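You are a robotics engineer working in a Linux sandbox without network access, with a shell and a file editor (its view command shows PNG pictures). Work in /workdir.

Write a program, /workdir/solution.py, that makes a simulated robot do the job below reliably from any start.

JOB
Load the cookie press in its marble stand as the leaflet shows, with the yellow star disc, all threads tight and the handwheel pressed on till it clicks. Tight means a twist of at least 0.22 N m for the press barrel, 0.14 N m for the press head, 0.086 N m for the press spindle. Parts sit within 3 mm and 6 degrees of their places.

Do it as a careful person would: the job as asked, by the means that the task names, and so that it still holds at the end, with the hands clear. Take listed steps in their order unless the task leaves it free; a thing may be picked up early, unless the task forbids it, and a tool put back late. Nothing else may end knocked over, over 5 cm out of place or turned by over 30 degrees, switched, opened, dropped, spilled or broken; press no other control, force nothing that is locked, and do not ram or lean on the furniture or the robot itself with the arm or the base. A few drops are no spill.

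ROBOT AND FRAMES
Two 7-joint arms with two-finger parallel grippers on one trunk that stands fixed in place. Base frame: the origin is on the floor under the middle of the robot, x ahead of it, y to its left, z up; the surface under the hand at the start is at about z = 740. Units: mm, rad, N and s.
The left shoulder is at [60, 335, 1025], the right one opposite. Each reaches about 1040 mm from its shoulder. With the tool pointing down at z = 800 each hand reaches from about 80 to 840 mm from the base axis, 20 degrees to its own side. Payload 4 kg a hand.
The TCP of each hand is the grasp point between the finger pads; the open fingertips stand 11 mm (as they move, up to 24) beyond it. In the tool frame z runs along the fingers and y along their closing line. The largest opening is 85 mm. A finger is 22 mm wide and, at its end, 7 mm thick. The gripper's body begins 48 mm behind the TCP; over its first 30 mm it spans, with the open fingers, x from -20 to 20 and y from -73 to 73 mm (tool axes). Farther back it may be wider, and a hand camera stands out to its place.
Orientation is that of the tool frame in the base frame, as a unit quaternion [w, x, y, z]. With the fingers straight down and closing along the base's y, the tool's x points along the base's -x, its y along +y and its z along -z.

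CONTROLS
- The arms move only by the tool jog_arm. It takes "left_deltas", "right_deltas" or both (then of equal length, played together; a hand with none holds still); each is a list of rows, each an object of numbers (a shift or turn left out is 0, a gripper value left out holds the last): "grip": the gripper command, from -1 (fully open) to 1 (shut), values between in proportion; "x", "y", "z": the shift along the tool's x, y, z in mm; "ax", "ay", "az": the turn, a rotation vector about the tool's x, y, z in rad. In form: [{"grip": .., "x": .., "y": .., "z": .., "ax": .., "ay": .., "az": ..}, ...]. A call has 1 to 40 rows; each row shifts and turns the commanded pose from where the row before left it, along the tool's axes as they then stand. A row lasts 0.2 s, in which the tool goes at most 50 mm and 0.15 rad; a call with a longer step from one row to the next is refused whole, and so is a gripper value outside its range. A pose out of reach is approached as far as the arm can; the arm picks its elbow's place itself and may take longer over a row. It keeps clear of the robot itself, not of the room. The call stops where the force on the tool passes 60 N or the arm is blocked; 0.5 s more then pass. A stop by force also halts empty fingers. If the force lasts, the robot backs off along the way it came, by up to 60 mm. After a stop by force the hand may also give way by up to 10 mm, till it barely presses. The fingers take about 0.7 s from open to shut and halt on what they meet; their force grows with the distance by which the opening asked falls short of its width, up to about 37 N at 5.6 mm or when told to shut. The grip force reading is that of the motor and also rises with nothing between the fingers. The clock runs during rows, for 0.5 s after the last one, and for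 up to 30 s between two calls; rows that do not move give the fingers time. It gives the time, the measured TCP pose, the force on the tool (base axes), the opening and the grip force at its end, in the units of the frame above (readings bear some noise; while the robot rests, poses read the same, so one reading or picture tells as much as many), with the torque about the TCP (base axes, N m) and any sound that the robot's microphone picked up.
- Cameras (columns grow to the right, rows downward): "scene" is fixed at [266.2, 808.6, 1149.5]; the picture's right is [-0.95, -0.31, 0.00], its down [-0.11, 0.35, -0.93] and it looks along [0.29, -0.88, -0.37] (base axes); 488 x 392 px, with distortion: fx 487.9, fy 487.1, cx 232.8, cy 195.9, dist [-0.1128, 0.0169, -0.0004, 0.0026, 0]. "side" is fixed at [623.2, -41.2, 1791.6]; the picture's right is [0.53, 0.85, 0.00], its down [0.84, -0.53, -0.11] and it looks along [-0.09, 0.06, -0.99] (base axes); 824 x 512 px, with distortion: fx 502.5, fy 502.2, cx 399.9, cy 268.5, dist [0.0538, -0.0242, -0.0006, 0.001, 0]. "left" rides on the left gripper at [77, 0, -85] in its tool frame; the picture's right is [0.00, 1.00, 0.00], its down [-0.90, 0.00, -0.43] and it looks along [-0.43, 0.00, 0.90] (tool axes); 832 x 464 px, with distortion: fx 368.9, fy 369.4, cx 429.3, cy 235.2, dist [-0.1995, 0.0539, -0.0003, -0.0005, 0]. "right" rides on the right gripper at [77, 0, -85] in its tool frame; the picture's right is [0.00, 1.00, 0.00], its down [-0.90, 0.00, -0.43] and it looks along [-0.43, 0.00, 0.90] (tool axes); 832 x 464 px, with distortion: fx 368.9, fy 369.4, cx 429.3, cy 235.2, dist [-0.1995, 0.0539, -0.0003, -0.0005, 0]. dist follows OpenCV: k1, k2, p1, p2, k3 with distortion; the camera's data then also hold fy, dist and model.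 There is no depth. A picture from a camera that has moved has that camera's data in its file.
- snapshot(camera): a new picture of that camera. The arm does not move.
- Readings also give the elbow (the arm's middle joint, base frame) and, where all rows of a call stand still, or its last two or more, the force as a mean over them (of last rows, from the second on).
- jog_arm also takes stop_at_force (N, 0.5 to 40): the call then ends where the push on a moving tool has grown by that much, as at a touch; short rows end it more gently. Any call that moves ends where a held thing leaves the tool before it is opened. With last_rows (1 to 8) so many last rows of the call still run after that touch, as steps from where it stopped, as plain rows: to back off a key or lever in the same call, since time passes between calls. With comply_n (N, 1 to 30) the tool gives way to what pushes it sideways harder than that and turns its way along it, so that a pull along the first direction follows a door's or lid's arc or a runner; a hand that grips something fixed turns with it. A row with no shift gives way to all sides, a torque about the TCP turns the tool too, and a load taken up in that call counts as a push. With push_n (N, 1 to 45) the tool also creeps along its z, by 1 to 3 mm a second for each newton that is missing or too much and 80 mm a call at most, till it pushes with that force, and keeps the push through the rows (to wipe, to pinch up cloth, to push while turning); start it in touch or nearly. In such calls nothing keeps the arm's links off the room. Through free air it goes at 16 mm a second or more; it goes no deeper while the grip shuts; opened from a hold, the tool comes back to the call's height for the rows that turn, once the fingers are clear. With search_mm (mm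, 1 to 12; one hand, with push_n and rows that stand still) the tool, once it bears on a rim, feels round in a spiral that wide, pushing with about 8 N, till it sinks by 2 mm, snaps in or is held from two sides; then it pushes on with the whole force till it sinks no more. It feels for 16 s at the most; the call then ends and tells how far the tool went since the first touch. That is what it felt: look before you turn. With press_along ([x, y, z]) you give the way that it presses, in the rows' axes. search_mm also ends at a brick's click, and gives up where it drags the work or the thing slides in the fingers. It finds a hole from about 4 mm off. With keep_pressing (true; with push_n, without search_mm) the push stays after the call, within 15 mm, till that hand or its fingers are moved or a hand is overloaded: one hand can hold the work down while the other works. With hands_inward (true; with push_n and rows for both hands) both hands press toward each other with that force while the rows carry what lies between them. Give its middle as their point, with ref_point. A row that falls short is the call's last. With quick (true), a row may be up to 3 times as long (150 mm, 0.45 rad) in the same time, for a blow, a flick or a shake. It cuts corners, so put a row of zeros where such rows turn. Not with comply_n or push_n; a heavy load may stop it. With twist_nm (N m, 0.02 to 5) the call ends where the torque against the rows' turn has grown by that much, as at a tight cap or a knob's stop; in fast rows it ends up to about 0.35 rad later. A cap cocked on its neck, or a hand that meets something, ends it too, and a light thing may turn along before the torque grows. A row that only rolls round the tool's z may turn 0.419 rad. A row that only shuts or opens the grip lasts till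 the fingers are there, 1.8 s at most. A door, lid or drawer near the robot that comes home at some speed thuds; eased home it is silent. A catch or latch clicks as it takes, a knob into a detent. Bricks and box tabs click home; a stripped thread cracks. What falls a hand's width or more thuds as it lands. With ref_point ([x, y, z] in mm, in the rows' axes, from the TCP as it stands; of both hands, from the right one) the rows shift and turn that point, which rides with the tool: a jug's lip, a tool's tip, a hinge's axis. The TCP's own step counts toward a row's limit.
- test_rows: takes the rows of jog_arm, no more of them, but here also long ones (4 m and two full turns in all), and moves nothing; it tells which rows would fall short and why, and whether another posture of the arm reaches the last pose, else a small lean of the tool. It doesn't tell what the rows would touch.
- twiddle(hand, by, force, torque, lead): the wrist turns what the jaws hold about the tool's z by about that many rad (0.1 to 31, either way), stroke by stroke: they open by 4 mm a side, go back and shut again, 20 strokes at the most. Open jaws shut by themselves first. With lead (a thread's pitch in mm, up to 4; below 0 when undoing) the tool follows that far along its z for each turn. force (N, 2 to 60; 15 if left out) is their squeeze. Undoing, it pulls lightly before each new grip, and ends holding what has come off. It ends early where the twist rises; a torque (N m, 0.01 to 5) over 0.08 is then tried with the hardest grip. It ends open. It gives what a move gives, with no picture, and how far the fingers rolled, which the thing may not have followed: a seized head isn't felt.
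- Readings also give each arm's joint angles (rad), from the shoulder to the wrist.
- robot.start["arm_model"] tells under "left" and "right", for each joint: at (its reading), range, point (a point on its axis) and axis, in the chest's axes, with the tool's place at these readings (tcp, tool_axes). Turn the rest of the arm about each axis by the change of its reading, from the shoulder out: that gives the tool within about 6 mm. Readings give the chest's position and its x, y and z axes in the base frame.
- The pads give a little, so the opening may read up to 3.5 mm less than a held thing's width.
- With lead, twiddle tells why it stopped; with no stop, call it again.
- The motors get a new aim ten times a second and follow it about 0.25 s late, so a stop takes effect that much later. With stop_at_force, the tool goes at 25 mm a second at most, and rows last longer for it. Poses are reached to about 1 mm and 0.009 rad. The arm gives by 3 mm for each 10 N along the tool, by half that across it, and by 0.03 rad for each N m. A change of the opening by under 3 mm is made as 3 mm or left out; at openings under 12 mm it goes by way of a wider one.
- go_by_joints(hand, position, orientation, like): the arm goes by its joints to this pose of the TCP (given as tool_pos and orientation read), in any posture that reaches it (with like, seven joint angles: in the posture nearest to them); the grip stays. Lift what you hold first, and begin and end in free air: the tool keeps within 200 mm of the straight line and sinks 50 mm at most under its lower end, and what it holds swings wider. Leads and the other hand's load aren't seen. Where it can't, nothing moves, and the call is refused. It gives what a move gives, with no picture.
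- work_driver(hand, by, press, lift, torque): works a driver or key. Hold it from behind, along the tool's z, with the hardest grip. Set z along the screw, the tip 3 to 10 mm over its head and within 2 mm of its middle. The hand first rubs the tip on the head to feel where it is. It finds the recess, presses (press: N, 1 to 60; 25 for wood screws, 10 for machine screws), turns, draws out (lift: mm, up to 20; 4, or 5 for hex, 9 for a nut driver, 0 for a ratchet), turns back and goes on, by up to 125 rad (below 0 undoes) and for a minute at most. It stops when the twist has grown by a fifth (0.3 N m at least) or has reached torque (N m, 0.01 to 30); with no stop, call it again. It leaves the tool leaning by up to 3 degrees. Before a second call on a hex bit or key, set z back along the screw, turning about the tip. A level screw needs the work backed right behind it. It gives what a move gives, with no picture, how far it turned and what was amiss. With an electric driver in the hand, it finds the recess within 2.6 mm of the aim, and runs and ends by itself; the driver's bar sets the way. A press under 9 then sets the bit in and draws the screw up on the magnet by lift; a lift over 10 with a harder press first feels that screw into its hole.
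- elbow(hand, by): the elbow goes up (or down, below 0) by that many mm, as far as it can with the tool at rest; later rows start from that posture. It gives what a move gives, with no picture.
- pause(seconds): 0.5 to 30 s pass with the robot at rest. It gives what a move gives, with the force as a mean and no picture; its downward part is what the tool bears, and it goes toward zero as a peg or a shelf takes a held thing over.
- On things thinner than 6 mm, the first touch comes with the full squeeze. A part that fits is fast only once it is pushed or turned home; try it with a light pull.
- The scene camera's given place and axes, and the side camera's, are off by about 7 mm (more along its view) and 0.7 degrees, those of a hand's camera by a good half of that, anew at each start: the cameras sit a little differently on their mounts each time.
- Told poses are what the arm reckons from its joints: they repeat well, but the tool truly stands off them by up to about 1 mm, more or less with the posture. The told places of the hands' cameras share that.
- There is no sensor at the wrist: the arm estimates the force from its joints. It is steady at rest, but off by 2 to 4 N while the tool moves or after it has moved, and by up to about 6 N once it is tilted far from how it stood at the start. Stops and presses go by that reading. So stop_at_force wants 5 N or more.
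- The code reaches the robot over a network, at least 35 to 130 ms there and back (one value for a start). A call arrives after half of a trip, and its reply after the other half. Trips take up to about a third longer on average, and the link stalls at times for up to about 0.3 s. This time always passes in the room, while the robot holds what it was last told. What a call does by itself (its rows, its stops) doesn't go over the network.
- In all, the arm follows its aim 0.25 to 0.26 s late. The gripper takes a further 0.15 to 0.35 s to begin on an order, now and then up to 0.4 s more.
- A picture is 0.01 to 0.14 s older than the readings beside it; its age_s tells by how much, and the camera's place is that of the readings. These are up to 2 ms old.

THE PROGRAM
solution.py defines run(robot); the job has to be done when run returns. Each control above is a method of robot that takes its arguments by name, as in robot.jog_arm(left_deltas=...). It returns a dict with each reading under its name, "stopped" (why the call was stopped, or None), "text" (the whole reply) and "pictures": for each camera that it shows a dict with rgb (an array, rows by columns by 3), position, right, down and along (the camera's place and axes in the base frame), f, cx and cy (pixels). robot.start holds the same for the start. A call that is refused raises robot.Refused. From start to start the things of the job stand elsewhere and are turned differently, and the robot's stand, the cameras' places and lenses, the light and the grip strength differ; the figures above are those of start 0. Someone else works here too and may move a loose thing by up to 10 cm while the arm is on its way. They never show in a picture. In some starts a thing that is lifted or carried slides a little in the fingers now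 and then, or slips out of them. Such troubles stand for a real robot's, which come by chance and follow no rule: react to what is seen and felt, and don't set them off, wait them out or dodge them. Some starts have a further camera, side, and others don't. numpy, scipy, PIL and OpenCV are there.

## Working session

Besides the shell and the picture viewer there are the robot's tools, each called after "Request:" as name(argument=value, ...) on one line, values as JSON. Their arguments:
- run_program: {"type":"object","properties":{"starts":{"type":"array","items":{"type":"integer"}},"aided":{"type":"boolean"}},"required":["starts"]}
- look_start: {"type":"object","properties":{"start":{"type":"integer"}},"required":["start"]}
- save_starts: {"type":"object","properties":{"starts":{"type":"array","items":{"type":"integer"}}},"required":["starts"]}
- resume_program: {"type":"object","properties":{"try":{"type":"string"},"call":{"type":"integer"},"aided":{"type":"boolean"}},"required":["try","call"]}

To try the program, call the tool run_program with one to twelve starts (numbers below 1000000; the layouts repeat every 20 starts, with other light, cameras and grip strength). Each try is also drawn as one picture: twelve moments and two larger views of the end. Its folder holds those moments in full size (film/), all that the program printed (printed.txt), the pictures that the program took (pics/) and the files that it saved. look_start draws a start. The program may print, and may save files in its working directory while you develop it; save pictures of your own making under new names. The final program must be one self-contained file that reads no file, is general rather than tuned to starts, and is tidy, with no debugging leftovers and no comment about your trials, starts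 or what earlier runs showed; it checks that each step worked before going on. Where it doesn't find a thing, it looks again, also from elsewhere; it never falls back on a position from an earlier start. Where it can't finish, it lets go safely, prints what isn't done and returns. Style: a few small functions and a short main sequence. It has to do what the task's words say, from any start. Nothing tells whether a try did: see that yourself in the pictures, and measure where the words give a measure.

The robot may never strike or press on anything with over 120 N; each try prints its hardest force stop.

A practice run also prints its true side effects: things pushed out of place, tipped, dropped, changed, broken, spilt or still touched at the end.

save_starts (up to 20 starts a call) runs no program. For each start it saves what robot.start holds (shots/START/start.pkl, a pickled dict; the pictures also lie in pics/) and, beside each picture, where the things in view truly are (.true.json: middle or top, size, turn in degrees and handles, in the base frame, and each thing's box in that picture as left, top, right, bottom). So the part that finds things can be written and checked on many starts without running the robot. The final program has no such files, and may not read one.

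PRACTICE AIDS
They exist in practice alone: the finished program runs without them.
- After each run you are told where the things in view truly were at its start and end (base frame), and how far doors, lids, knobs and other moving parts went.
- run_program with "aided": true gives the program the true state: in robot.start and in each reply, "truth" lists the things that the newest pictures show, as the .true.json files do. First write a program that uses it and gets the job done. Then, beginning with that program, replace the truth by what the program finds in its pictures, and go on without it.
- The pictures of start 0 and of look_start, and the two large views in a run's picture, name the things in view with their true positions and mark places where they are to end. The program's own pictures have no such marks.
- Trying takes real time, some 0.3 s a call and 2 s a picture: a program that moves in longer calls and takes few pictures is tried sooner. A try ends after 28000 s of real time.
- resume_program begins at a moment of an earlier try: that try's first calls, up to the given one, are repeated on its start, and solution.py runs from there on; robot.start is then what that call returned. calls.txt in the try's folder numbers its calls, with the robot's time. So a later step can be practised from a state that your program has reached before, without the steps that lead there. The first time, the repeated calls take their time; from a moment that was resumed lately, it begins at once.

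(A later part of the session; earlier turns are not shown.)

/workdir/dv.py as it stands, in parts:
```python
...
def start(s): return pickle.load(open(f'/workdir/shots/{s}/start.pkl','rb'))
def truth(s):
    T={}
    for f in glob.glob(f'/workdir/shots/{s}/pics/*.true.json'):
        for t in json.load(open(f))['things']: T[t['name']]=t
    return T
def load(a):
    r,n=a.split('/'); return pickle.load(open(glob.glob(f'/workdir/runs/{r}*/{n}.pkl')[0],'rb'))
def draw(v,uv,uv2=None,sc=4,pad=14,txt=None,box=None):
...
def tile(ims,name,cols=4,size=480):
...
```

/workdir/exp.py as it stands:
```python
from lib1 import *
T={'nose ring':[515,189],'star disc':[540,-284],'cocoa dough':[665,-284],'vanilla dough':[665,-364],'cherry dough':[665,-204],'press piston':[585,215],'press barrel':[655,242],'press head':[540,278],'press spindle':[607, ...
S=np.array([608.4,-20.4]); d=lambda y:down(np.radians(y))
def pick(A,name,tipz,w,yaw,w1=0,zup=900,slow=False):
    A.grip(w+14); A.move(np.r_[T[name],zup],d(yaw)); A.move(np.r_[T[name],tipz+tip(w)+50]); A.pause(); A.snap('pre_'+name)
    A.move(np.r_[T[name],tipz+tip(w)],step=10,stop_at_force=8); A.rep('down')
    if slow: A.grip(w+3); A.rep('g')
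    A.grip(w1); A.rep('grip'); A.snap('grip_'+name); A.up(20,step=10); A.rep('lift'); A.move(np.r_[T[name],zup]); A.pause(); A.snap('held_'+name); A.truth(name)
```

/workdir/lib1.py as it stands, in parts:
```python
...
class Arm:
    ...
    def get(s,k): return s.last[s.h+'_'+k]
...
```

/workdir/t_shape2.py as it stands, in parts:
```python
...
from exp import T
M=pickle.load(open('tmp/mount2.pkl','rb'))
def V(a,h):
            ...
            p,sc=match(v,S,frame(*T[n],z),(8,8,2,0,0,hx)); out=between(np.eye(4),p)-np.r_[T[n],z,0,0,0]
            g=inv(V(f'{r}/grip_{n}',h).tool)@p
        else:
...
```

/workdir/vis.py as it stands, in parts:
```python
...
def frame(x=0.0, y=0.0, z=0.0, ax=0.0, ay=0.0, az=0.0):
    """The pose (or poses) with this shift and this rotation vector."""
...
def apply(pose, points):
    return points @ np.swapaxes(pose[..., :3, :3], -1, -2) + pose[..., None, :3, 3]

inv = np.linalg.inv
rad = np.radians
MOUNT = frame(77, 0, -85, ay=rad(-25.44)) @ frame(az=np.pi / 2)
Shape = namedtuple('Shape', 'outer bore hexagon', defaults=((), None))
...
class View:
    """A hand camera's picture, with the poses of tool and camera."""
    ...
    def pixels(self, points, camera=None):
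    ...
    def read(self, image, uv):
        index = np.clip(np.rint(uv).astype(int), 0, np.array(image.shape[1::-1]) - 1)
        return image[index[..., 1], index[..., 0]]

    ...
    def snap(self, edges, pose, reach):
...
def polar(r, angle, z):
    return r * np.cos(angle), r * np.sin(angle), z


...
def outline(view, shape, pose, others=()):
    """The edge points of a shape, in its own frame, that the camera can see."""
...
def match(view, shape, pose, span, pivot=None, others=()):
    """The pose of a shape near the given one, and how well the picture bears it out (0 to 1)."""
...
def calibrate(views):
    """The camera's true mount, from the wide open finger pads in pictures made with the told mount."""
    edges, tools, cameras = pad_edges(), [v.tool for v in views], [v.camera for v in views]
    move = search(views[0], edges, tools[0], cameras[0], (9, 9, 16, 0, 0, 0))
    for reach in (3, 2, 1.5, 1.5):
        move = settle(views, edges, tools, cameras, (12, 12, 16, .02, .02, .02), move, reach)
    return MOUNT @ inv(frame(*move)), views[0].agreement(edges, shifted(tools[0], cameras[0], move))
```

View /workdir/tmp/b.png

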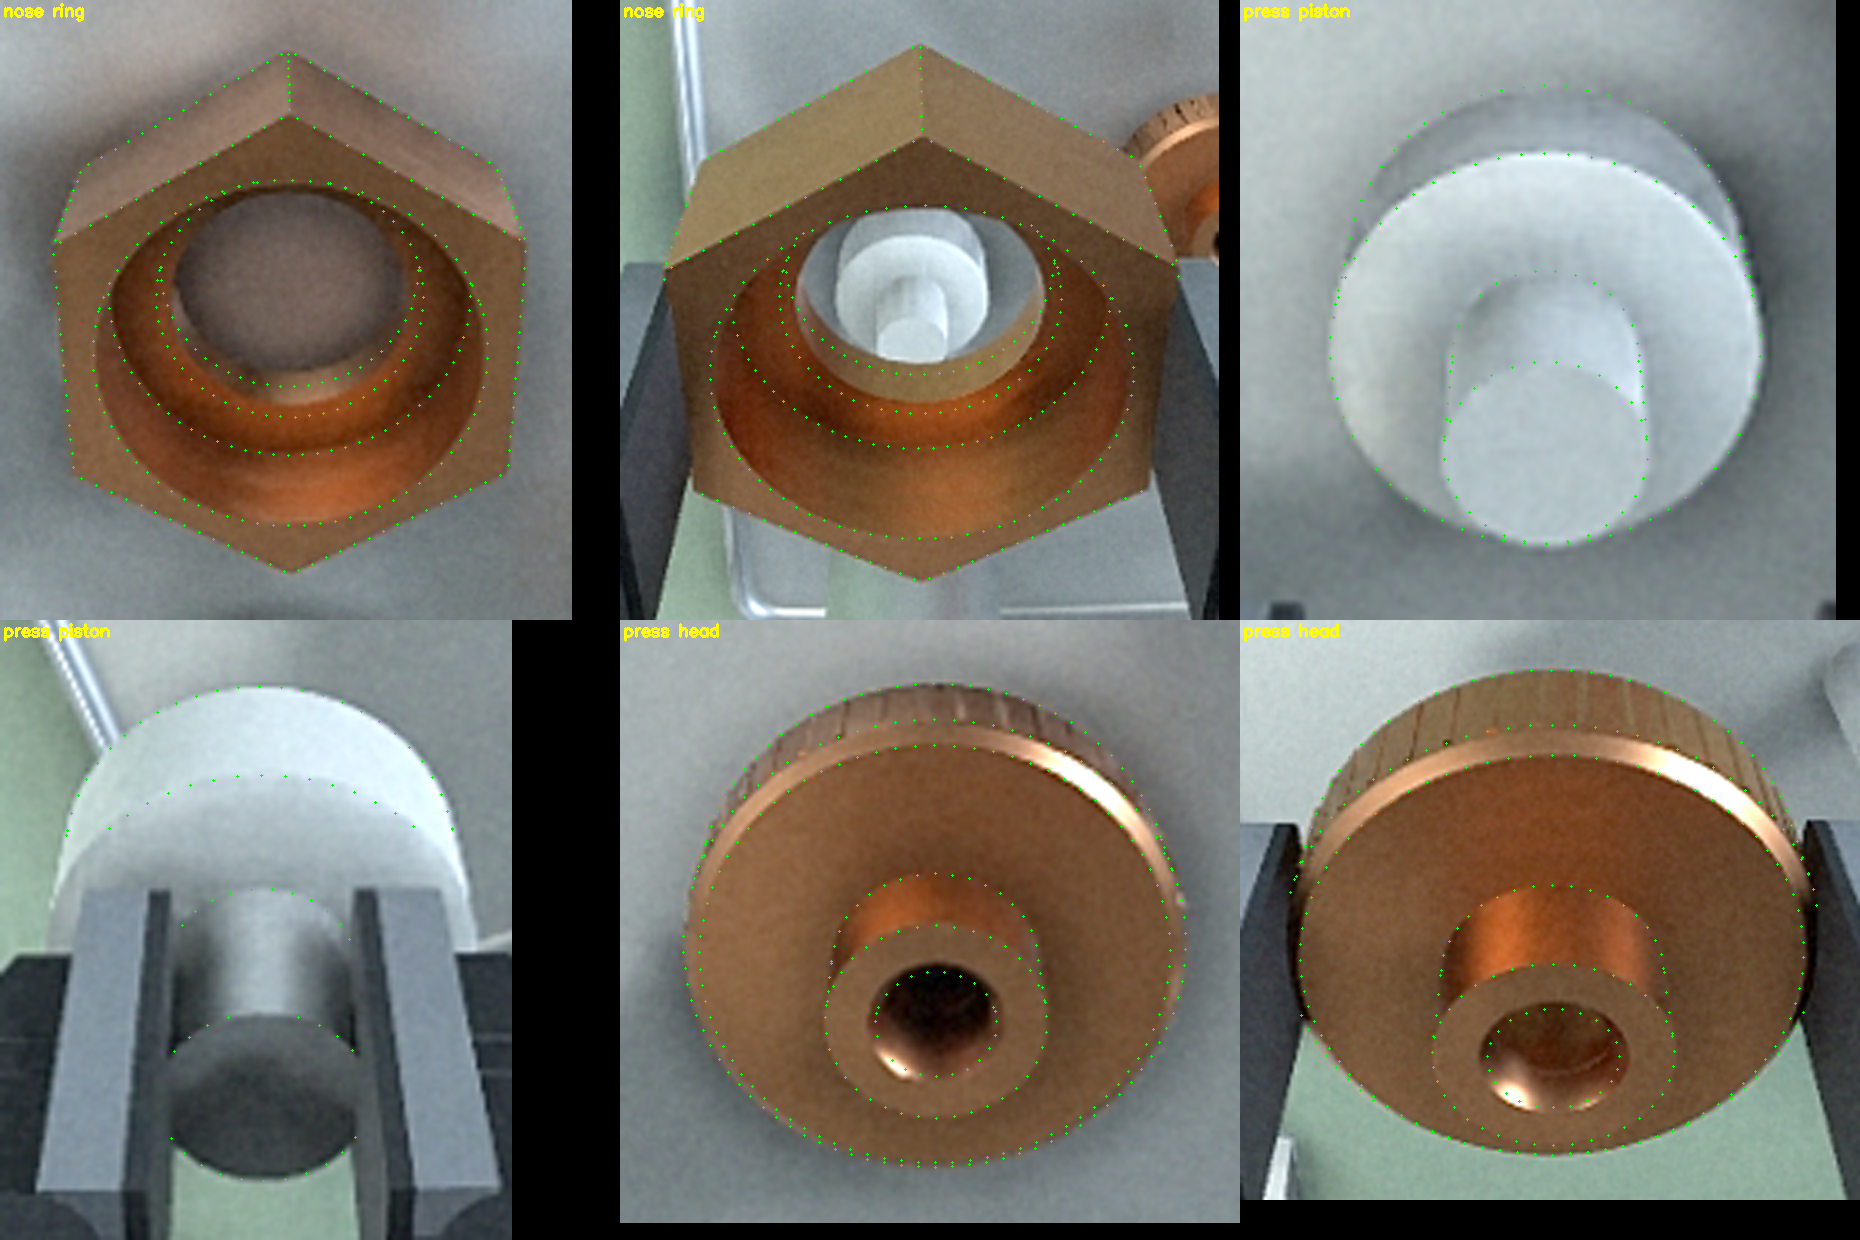

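View /workdir/tmp/a.png

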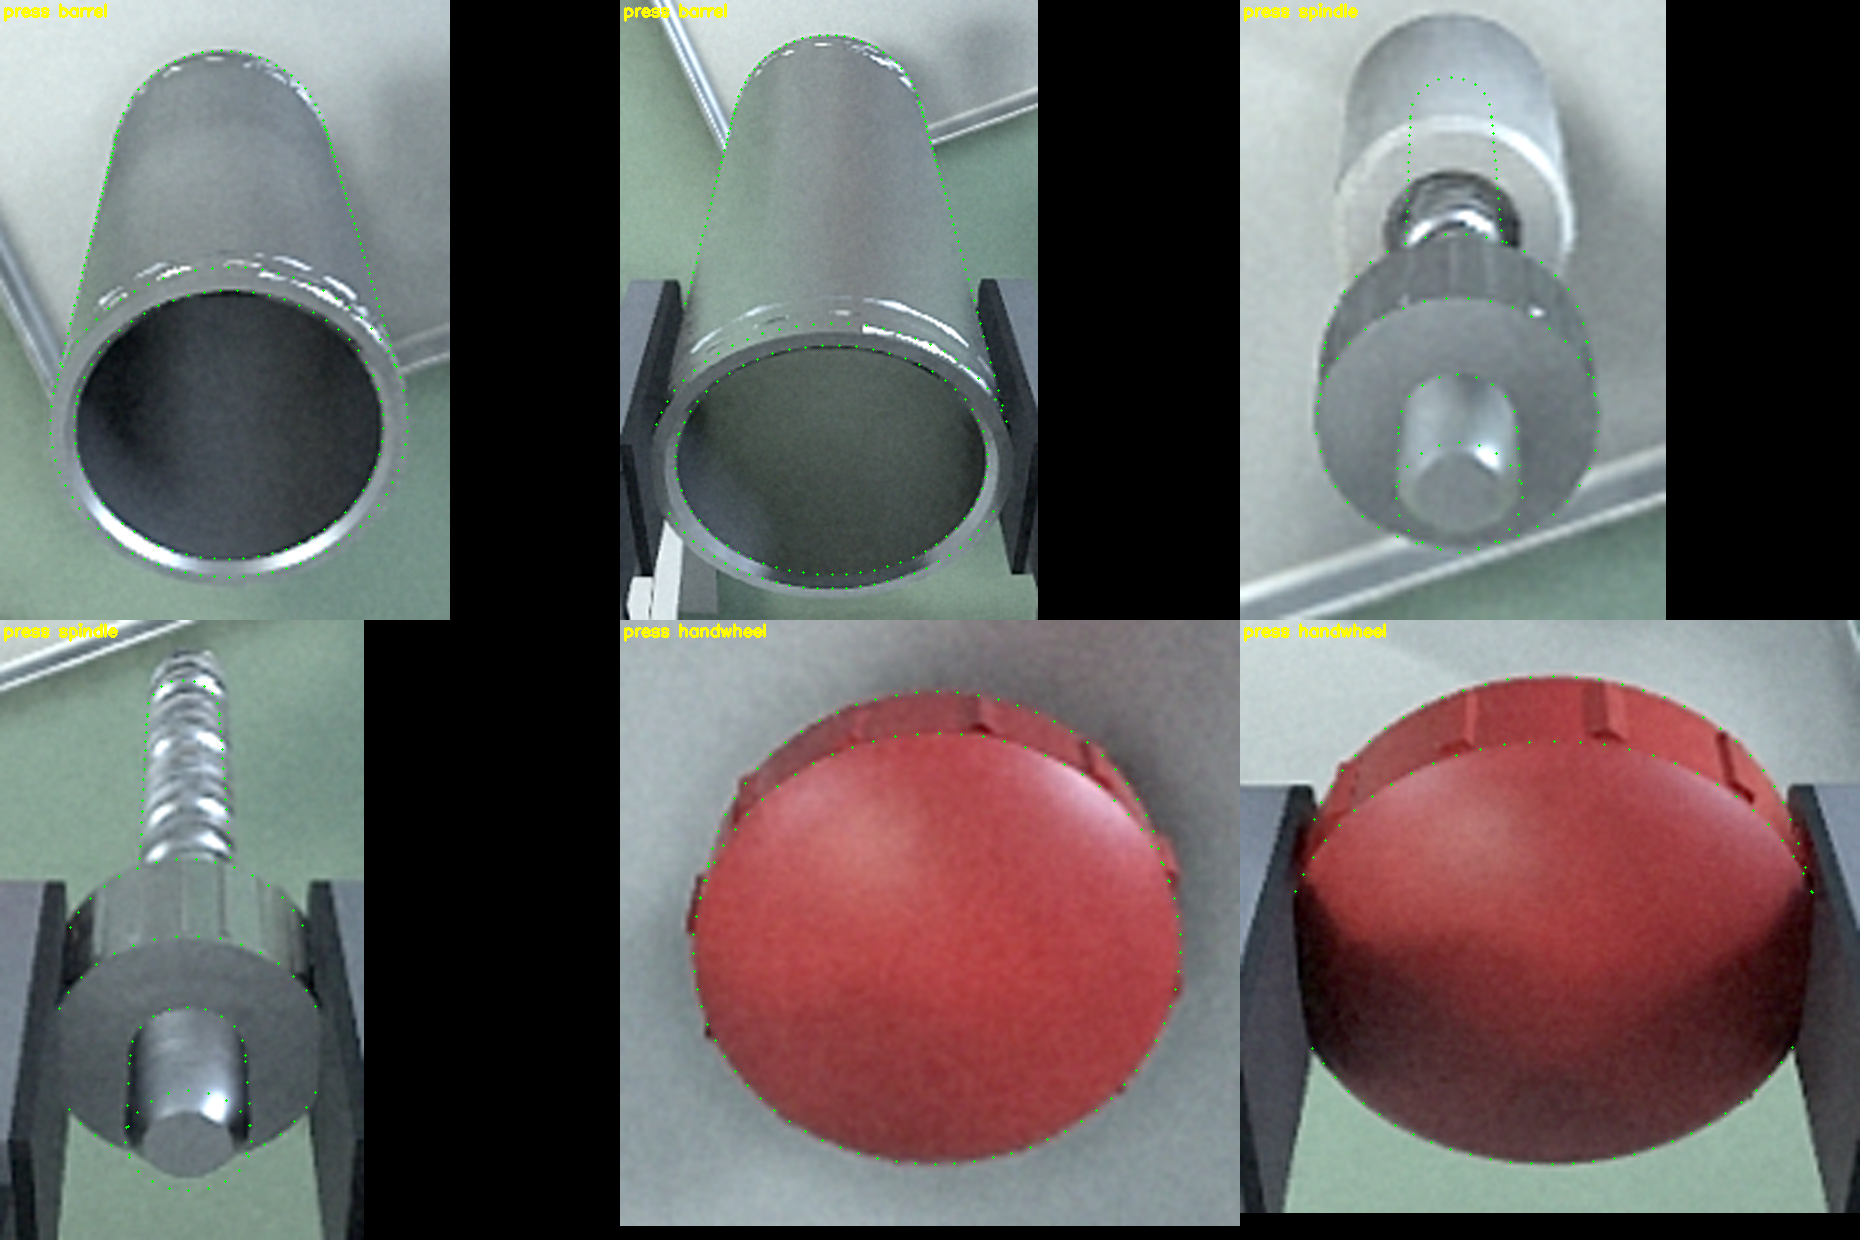

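```bash
cd /workdir && cat > shapes.py <<'E'
from vis import *
SH=dict(
 socket=Shape([(38,0),(38,10)],[(27.1,0),(27.1,10)],'bore'),
 ring=Shape([(26.5,0),(26.5,24)],[(15,0),(15,8),(22.7,8),(22.7,24)],'outer'),
 disc=Shape([(22,0),(22,4)]),
 barrel=Shape([(22.5,0),(22.5,115)],[(19,0),(19,113),(20.5,115)]),
 dough=Shape([(17.5,0),(17.5,24),(15.5,26)]),
 piston=Shape([(18.3,0),(18.3,18),(8,18),(8,36)]),
 head=Shape([(26.7,0),(26.7,12.5),(25,14),(11,14),(11,26)],[(5.3,0),(5.3,24),(6.8,26)]),
 spindle=Shape([(5,0),(5,68),(12,68),(12,82),(5,82),(5,92.5),(3.5,94)]),
 wheel=Shape([(10,0),(10,12),(22.5,12),(22.5,23),(0,29)]),
 holder=Shape([(12,0),(12,38.5),(10.5,40)],[(6.5,0),(6.5,40)]),
)
E
cat > t_prof.py <<'E'
from vis import *; from dv import *; from shapes import SH
import time,sys
from exp import T
M=pickle.load(open('tmp/mount2.pkl','rb'))
def V(a,h):
    p=load(a); return View(p,p['pose'][0],p.get('opening',85),M[h])
def hand(a):
    p=load(a); q=p['pose'][0]; return q
L=[('ring','005','nose ring','left',744,['003/ring','003/head'],['005/look_ring']),('disc','006','star disc','right',756,['003/disc','003/disc2'],['006/look_disc']),
('barrel','006','press barrel','left',744,['003/barrel','003/spindle'],['006/look_barrel']),('dough','007','cocoa dough','right',744,['003/dough'],['007/look_cocoa dough']),('dough','007','vanilla dough','right',744,['007/pre_cocoa dough'],['007/look_vanilla dough']),
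('piston','007','press piston','left',744,['003/ring','003/head','005/pre_nose ring'],['007/look_piston']),('head','007','press head','left',744,['003/head','007/pre_press piston'],['007/look_head']),('spindle','007','press spindle','left',744,['003/spindle','003/spindle2'],['007/look_spindle']),('wheel','008','press handwheel','left',744,['003/wheel','003/wheel2'],['008/look_wheel']),
('holder','007','press spindle','left',744,['003/spindle','003/spindle2','007/held_press spindle'],[])]
ims=[]
for sh,r,n,h,z,more,held in L:
    if len(sys.argv)>1 and sh not in sys.argv: continue
    S=SH[sh]; hx=.55*bool(S.hexagon); obs=[]
    oth=lambda p:[(SH['holder'],p)] if sh=='spindle' else []
    for a in [f'{r}/pre_{n}']+more:
        v=V(a,h); p0=frame(*T[n],z); p,sc=match(v,S,p0,(3,3,0,0,0,hx),others=oth(p0)); obs.append([v,p,outline(v,S,p,oth(p))])
    if sh!='holder':
        g=inv(V(f'{r}/grip_{n}',h).tool)@obs[0][1]
        for a in [f'{r}/grip_{n}',f'{r}/held_{n}']+held:
            v=V(a,h); p,sc=match(v,S,v.tool@g,(2,2,0,0,0,hx/20),pivot=v.tool); obs.append([v,p,outline(v,S,p)])
    verts=np.array(list(S.outer)+list(S.bore),float); no=len(S.outer)
    def assign(E):
        idx=[];rd=[]
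        for e in E:
            rr=np.hypot(e[0],e[1]); fl=max(abs(e[0]),.5*abs(e[0])+.866*abs(e[1]))
            d=[abs((fl if (S.hexagon=='outer' and i<no) else rr)-a)+abs(e[2]-b) for i,(a,b) in enumerate(verts)]
            i=int(np.argmin(d)); idx.append(i if d[i]<.05 else -1); rd.append([e[0]/verts[i,0],e[1]/verts[i,0],0])
        return np.array(idx),np.array(rd)
    A=[assign(o[2]) for o in obs]; x=np.zeros(2*len(verts)+2*len(obs)); nv=len(verts)
    def edges(x,k):
        E=obs[k][2].copy(); idx,rd=A[k]; d=np.vstack([x[:2*nv].reshape(-1,2),[0,0]])[idx]
        E[:,:3]+=rd*d[:,:1]; E[:,2]+=d[:,1]; E[:,:2]+=x[2*nv+2*k:][:2]; return E
    pri=np.r_[np.c_[np.full(nv,.2),np.where((verts[:,1]==0)|(verts[:,1]==verts[:,1].max())&(sh!='wheel'),30,.2)].ravel(),np.full(2*len(obs),.05)]
    for reach in(3,2.5,2,1.5,1.5,1.5):
        F=[o[0].snap(edges(x,k),o[1],reach) for k,o in enumerate(obs)]
        res=lambda x:np.concatenate([((o[0].pixels(apply(o[1],edges(x,k)[:,:3]))-F[k][0])*F[k][1]).sum(1)*F[k][2] for k,o in enumerate(obs)]+[x*pri])
        x=least_squares(res,x,loss='soft_l1',f_scale=.3).x
    print(n,sh,(verts+x[:2*nv].reshape(-1,2)).round(2).tolist()); print('    xy',[tuple((o[1]@np.r_[x[2*nv+2*k:][:2],0,1])[:2].round(1)) for k,o in enumerate(obs)][:len(more)+2],T[n])
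    for k,o in enumerate(obs):
        if k in(1,2,len(obs)-1): ims.append(draw(o[0],o[0].pixels(apply(o[1],edges(x,k)[:,:3])),sc=480,txt=n))
tile(ims,'a',cols=3 if len(sys.argv)>1 else 6,size=480)
E
python3 t_prof.py | sed 's/np.float64//g'; python3 t_prof.py barrel spindle wheel holder >/dev/null
```

```text
nose ring ring [[26.58, -0.0], [26.52, 24.0], [14.9, -0.0], [14.95, 8.02], [22.78, 7.74], [22.51, 24.0]]
    xy [((515.7), (188.5)), ((515.5), (188.1)), ((515.7), (188.1)), ((515.4), (189.0))] [515, 189]
star disc disc [[21.64, -0.0], [21.7, 4.0]]
    xy [((539.4), (-283.1)), ((539.6), (-283.1)), ((539.2), (-281.6)), ((539.4), (-284.5))] [540, -284]
press barrel barrel [[22.31, -0.0], [22.11, 114.84], [19.0, -0.0], [19.16, 113.29], [20.22, 114.86]]
    xy [((656.2), (241.8)), ((655.9), (242.0)), ((656.0), (241.9)), ((656.2), (241.5))] [655, 242]
cocoa dough dough [[17.35, 0.01], [17.78, 22.77], [15.67, 25.98]]
    xy [((664.6), (-282.7)), ((664.7), (-283.0)), ((665.0), (-283.3))] [665, -284]
vanilla dough dough [[17.02, 0.01], [17.71, 23.38], [15.41, 25.99]]
    xy [((664.8), (-362.8)), ((665.0), (-362.3)), ((664.8), (-362.9))] [665, -364]
press piston piston [[18.25, 0.19], [18.41, 16.93], [8.04, 18.1], [8.0, 35.65]]
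    xy [((586.1), (215.0)), ((586.3), (215.0)), ((586.7), (214.5)), ((586.7), (215.5)), ((586.5), (215.7))] [585, 215]
press head head [[26.62, 0.0], [26.55, 12.78], [25.05, 14.51], [11.0, 14.38], [11.01, 25.99], [4.45, 0.0], [6.46, 25.28], [6.73, 26.0]]
    xy [((540.5), (277.9)), ((540.5), (277.9)), ((540.3), (278.1)), ((540.7), (278.6))] [540, 278]
press spindle spindle [[3.94, 0.0], [5.0, 68.0], [12.07, 69.73], [12.04, 82.78], [5.09, 82.91], [4.64, 92.59], [3.47, 94.0]]
    xy [((608.1), (368.0)), ((607.9), (368.1)), ((608.8), (368.2)), ((608.0), (367.4))] [607, 368]
press handwheel wheel [[10.0, 0.0], [10.0, 12.0], [22.79, 14.77], [22.86, 25.7], [-0.0, 29.0]]
    xy [((458.8), (322.3)), ((459.0), (322.0)), ((459.1), (322.2)), ((458.8), (320.5))] [459, 322]
press spindle holder [[12.76, 0.0], [12.73, 38.71], [11.39, 40.0], [6.44, -0.0], [7.11, 40.0]]
    xy [((607.7), (368.1)), ((607.6), (368.1)), ((607.9), (367.8)), ((607.2), (368.4))] [607, 368]
```

View /workdir/tmp/a.png

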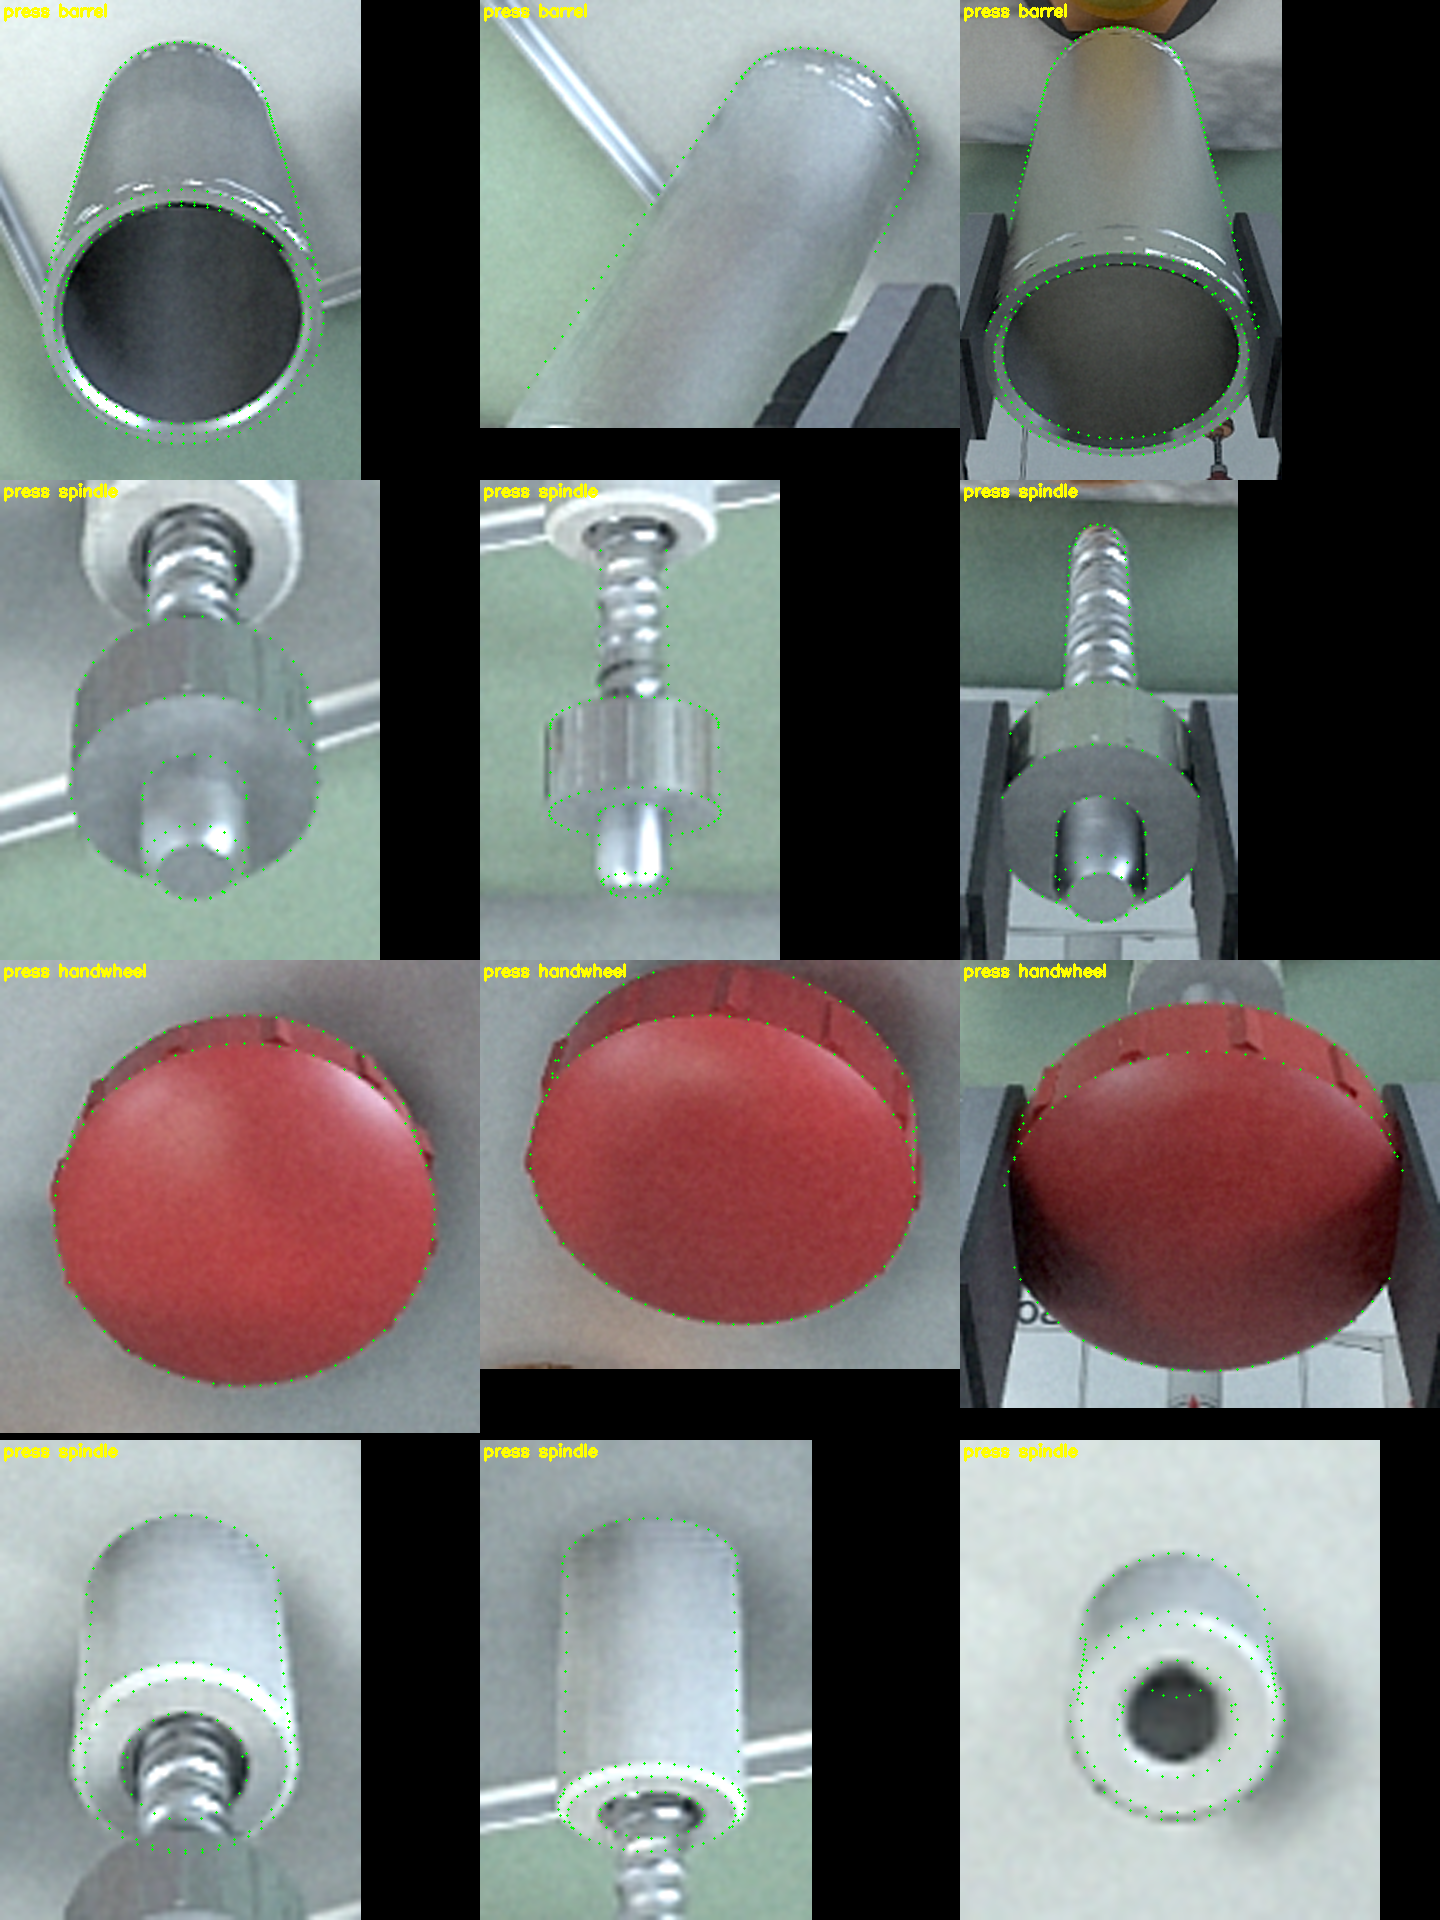

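```bash
cd /workdir && cat > shapes.py <<'E'
from vis import *
SH=dict(
 socket=Shape([(38,0),(38,10)],[(27.1,0),(27.1,10)],'bore'),
 ring=Shape([(26.5,0),(26.5,24)],[(15,0),(15,8),(22.6,8),(22.6,24)],'outer'),
 disc=Shape([(21.75,0),(21.75,4)]),
 barrel=Shape([(22.1,0),(22.1,115)],[(19.1,0),(19.1,113.5),(20.2,115)]),
 dough=Shape([(17.6,0),(17.6,23.5),(15.5,26)]),
 piston=Shape([(18.4,0),(18.4,17.5),(8,17.5),(8,36)]),
 head=Shape([(26.6,0),(26.6,12.7),(25,14.4),(11,14.4),(11,26)],[(5,0),(5,22),(6.7,26)]),
 spindle=Shape([(3.9,0),(5,2),(5,69.8),(12,69.8),(12,82.8),(5,82.8),(5,92.5),(3.5,94)]),
 wheel=Shape([(10,0),(10,14.8),(22.8,14.8),(22.8,25.7),(0,29)]),
 holder=Shape([(13,0),(13,38.7),(11.5,40)],[(6.5,0),(6.5,40)]),
)
P={'marble stand':('socket',762,(34,10)),'nose ring':('ring',744,(24.5,24)),'star disc':('disc',756,(17,4)),'press barrel':('barrel',744,(8,115)),'cocoa dough':('dough',744,(8,26)),'vanilla dough':('dough',744,(8,26)),'cherry dough':('dough',744,(8,26)),'press piston':('piston',744,(6,30)),'press head':('head',744,(19,14)),'press spindle':('spindle',744,(6,80)),'press handwheel':('wheel',744,(12,27))}
E
cat > t_col.py <<'E'
from vis import *; from dv import *; from shapes import *
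out={}
for s in range(20):
    S=start(s); T=truth(s)
    for h in('left','right'):
        p=S['pictures'][h]; m,_=calibrate([View(p,S[h+'_tool_pos'],85,MOUNT)]); v=View(p,S[h+'_tool_pos'],85,m)
        for n,(sh,z,(r,pz)) in P.items():
            if (h=='right')!=(sh in('disc','dough')) and sh!='socket': continue
            t=T[n]; p0=frame(*t['centre'][:2],z,az=rad(t['yaw'])*bool(SH[sh].hexagon)); oth=[(SH['holder'],p0)] if sh=='spindle' else []
            E=outline(v,SH[sh],p0,oth); v.opening=-200+200+85; 
            o=v.opening; v.tool0=v.tool; v.tool=frame(0,0,5000); E0=outline(v,SH[sh],p0,oth); v.tool=v.tool0
            if len(E)<.97*len(E0) or len(E)<25: continue
            q,sc=match(v,SH[sh],p0,(4,4,0,0,0,.1*bool(SH[sh].hexagon)),others=oth)
            uv=v.pixels(apply(q,np.array([polar(r,a,pz) for a in np.arange(8)*.785])))
            c=np.median(v.read(v.rgb,uv),0); hsv=cv2.cvtColor(c[None,None].astype(np.float32),cv2.COLOR_RGB2HSV)[0,0]
            out.setdefault(n,[]).append([*(q-p0)[:2,3],sc,(hsv[0]+60)%360-60,hsv[1],hsv[2]/np.median(v.hsv[...,2])])
for n,a in out.items():
    a=np.array(a); print(f'{n:16s}',len(a),'mean',a.mean(0)[:2],'sd',a.std(0)[:2],'score',np.sort(a[:,2])[[0,1,len(a)//2]],'hue',np.sort(a[:,3])[[0,-1]],'sat',np.sort(a[:,4])[[0,-1]],'val',np.sort(a[:,5])[[0,-1]])
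E
python3 t_col.py; python3 - <<'E'
import sys; sys.path.insert(0,'/workdir')
from dv import *
for s in range(20):
    T=truth(s); c=lambda n:np.array(T[n]['centre'][:2]); dl=lambda n:int(np.hypot(*(c(n)-[60,335]))); dr=lambda n:int(np.hypot(*(c(n)-[60,-335])))
    print(s,c('marble stand'),T['marble stand']['yaw'],'L',dl('marble stand'),'R',dr('marble stand'),'ring',c('nose ring'),T['nose ring']['yaw'],'barrel',c('press barrel'),dl('press barrel'),'spindle',c('press spindle'),dl('press spindle'),'wheel',c('press handwheel'),'dough',dr('cherry dough'),dr('vanilla dough'),c('star disc'))
E
```

```text
marble stand     25 mean [0.02 0.3 ] sd [0.91 1.01] score [0.7  0.73 0.8 ] hue [-50.99 294.26] sat [0.01 0.28] val [0.33 0.46]
nose ring        20 mean [0.28 0.27] sd [0.67 0.65] score [0.6  0.6  0.75] hue [19.19 25.4 ] sat [0.53 0.71] val [0.66 1.56]
press barrel     17 mean [0.37 0.19] sd [0.87 0.7 ] score [0.55 0.56 0.6 ] hue [-23.13 251.07] sat [0.02 0.3 ] val [0.12 0.35]
press piston     20 mean [0.56 0.13] sd [0.66 0.56] score [0.56 0.58 0.72] hue [ 14.78 196.62] sat [0.  0.3] val [1.2  1.83]
press head       20 mean [0.29 0.05] sd [0.61 0.62] score [0.56 0.58 0.67] hue [19.78 25.37] sat [0.62 0.75] val [0.62 1.22]
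press spindle    13 mean [0.13 0.01] sd [0.63 0.66] score [0.26 0.28 0.34] hue [ 22.97 222.69] sat [0.01 0.25] val [0.76 0.97]
press handwheel  20 mean [-0.14 -0.21] sd [0.56 0.64] score [0.71 0.77 0.84] hue [-1.73  3.23] sat [0.64 0.78] val [0.76 1.2 ]
star disc        20 mean [0.11 0.31] sd [0.83 0.63] score [0.85 0.87 0.93] hue [42.47 50.41] sat [0.76 0.86] val [1.17 1.86]
cocoa dough      19 mean [ 0.   -0.03] sd [1.07 0.83] score [0.64 0.67 0.75] hue [16.72 21.58] sat [0.4  0.57] val [0.4  0.78]
vanilla dough    8 mean [-0.47 -0.15] sd [1.14 0.65] score [0.56 0.59 0.71] hue [37.1  48.11] sat [0.28 0.4 ] val [1.2  1.65]
cherry dough     20 mean [ 0.29 -0.15] sd [0.94 0.71] score [0.62 0.62 0.74] hue [-18.3   -2.45] sat [0.36 0.44] val [1.05 1.95]
0 [572. -15.] 98.0 L 620 R 603 ring [522. 188.] -77.0 barrel [668. 222.] 618 spindle [637. 354.] 577 wheel [484. 328.] dough 578 584 [ 508. -283.]
1 [714. -53.] -78.0 L 760 R 712 ring [626. 122.] -84.0 barrel [775. 137.] 741 spindle [762. 271.] 704 wheel [607. 266.] dough 639 638 [ 569. -313.]
2 [608. -20.] -2.0 L 652 R 632 ring [515. 189.] -69.0 barrel [655. 242.] 602 spindle [607. 368.] 547 wheel [459. 322.] dough 619 605 [ 540. -284.]
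3 [598.  42.] -102.0 L 612 R 656 ring [458. 252.] -102.0 barrel [605. 220.] 557 spindle [633. 352.] 573 wheel [484. 394.] dough 536 527 [ 453. -255.]
4 [507.  -9.] 103.0 L 564 R 553 ring [506. 169.] -92.0 barrel [655. 164.] 619 spindle [660. 299.] 601 wheel [506. 314.] dough 581 595 [ 518. -305.]
5 [581. -13.] -77.0 L 626 R 612 ring [535. 172.] -92.0 barrel [685. 166.] 647 spindle [689. 301.] 629 wheel [535. 317.] dough 583 573 [ 506. -285.]
6 [705.  44.] 169.0 L 707 R 748 ring [549. 238.] -82.0 barrel [698. 260.] 642 spindle [679. 393.] 621 wheel [524. 381.] dough 610 585 [ 513. -213.]
7 [742.  -2.] -167.0 L 760 R 758 ring [584. 212.] -96.0 barrel [733. 196.] 687 spindle [748. 330.] 688 wheel [595. 357.] dough 642 639 [ 569. -290.]
8 [548.  44.] -82.0 L 568 R 617 ring [517. 235.] -76.0 barrel [663. 270.] 606 spindle [631. 401.] 574 wheel [478. 374.] dough 542 531 [ 453. -231.]
9 [597. -56.] -13.0 L 664 R 605 ring [527. 157.] -83.0 barrel [676. 175.] 636 spindle [659. 309.] 599 wheel [504. 300.] dough 540 553 [ 477. -328.]
10 [562. -16.] -12.0 L 612 R 594 ring [492. 206.] -106.0 barrel [636. 164.] 600 spindle [674. 293.] 615 wheel [529. 347.] dough 564 533 [ 477. -277.]
11 [631.  59.] -94.0 L 634 R 693 ring [610. 226.] -81.0 barrel [758. 249.] 703 spindle [738. 382.] 679 wheel [583. 369.] dough 643 647 [ 570. -255.]
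12 [603.  17.] -89.0 L 629 R 647 ring [544. 207.] -72.0 barrel [687. 253.] 632 spindle [645. 381.] 586 wheel [495. 343.] dough 612 612 [ 536. -259.]
13 [592.  -6.] 94.0 L 631 R 625 ring [549. 161.] -80.0 barrel [697. 186.] 654 spindle [674. 319.] 614 wheel [519. 303.] dough 656 605 [ 562. -253.]
14 [614. -16.] 164.0 L 655 R 639 ring [583. 225.] -103.0 barrel [730. 192.] 685 spindle [759. 324.] 699 wheel [610. 368.] dough 635 616 [ 553. -275.]
15 [665. 102.] -83.0 L 648 R 746 ring [574. 286.] -80.0 barrel [722. 313.] 662 spindle [698. 446.] 647 wheel [543. 428.] dough 676 620 [ 554. -144.]
16 [687. -21.] -93.0 L 721 R 701 ring [579. 216.] -97.0 barrel [728. 197.] 682 spindle [745. 331.] 685 wheel [592. 361.] dough 640 639 [ 567. -286.]
17 [540. -63.] 76.0 L 623 R 551 ring [507. 118.] -91.0 barrel [657. 116.] 635 spindle [658. 251.] 603 wheel [503. 263.] dough 533 510 [ 452. -308.]
18 [649.  25.] -97.0 L 665 R 690 ring [513. 198.] -77.0 barrel [659. 233.] 607 spindle [628. 364.] 568 wheel [475. 338.] dough 576 566 [ 493. -252.]
19 [581.  46.] -81.0 L 595 R 645 ring [463. 224.] -84.0 barrel [613. 239.] 561 spindle [599. 374.] 540 wheel [444. 368.] dough 550 524 [ 449. -208.]
```

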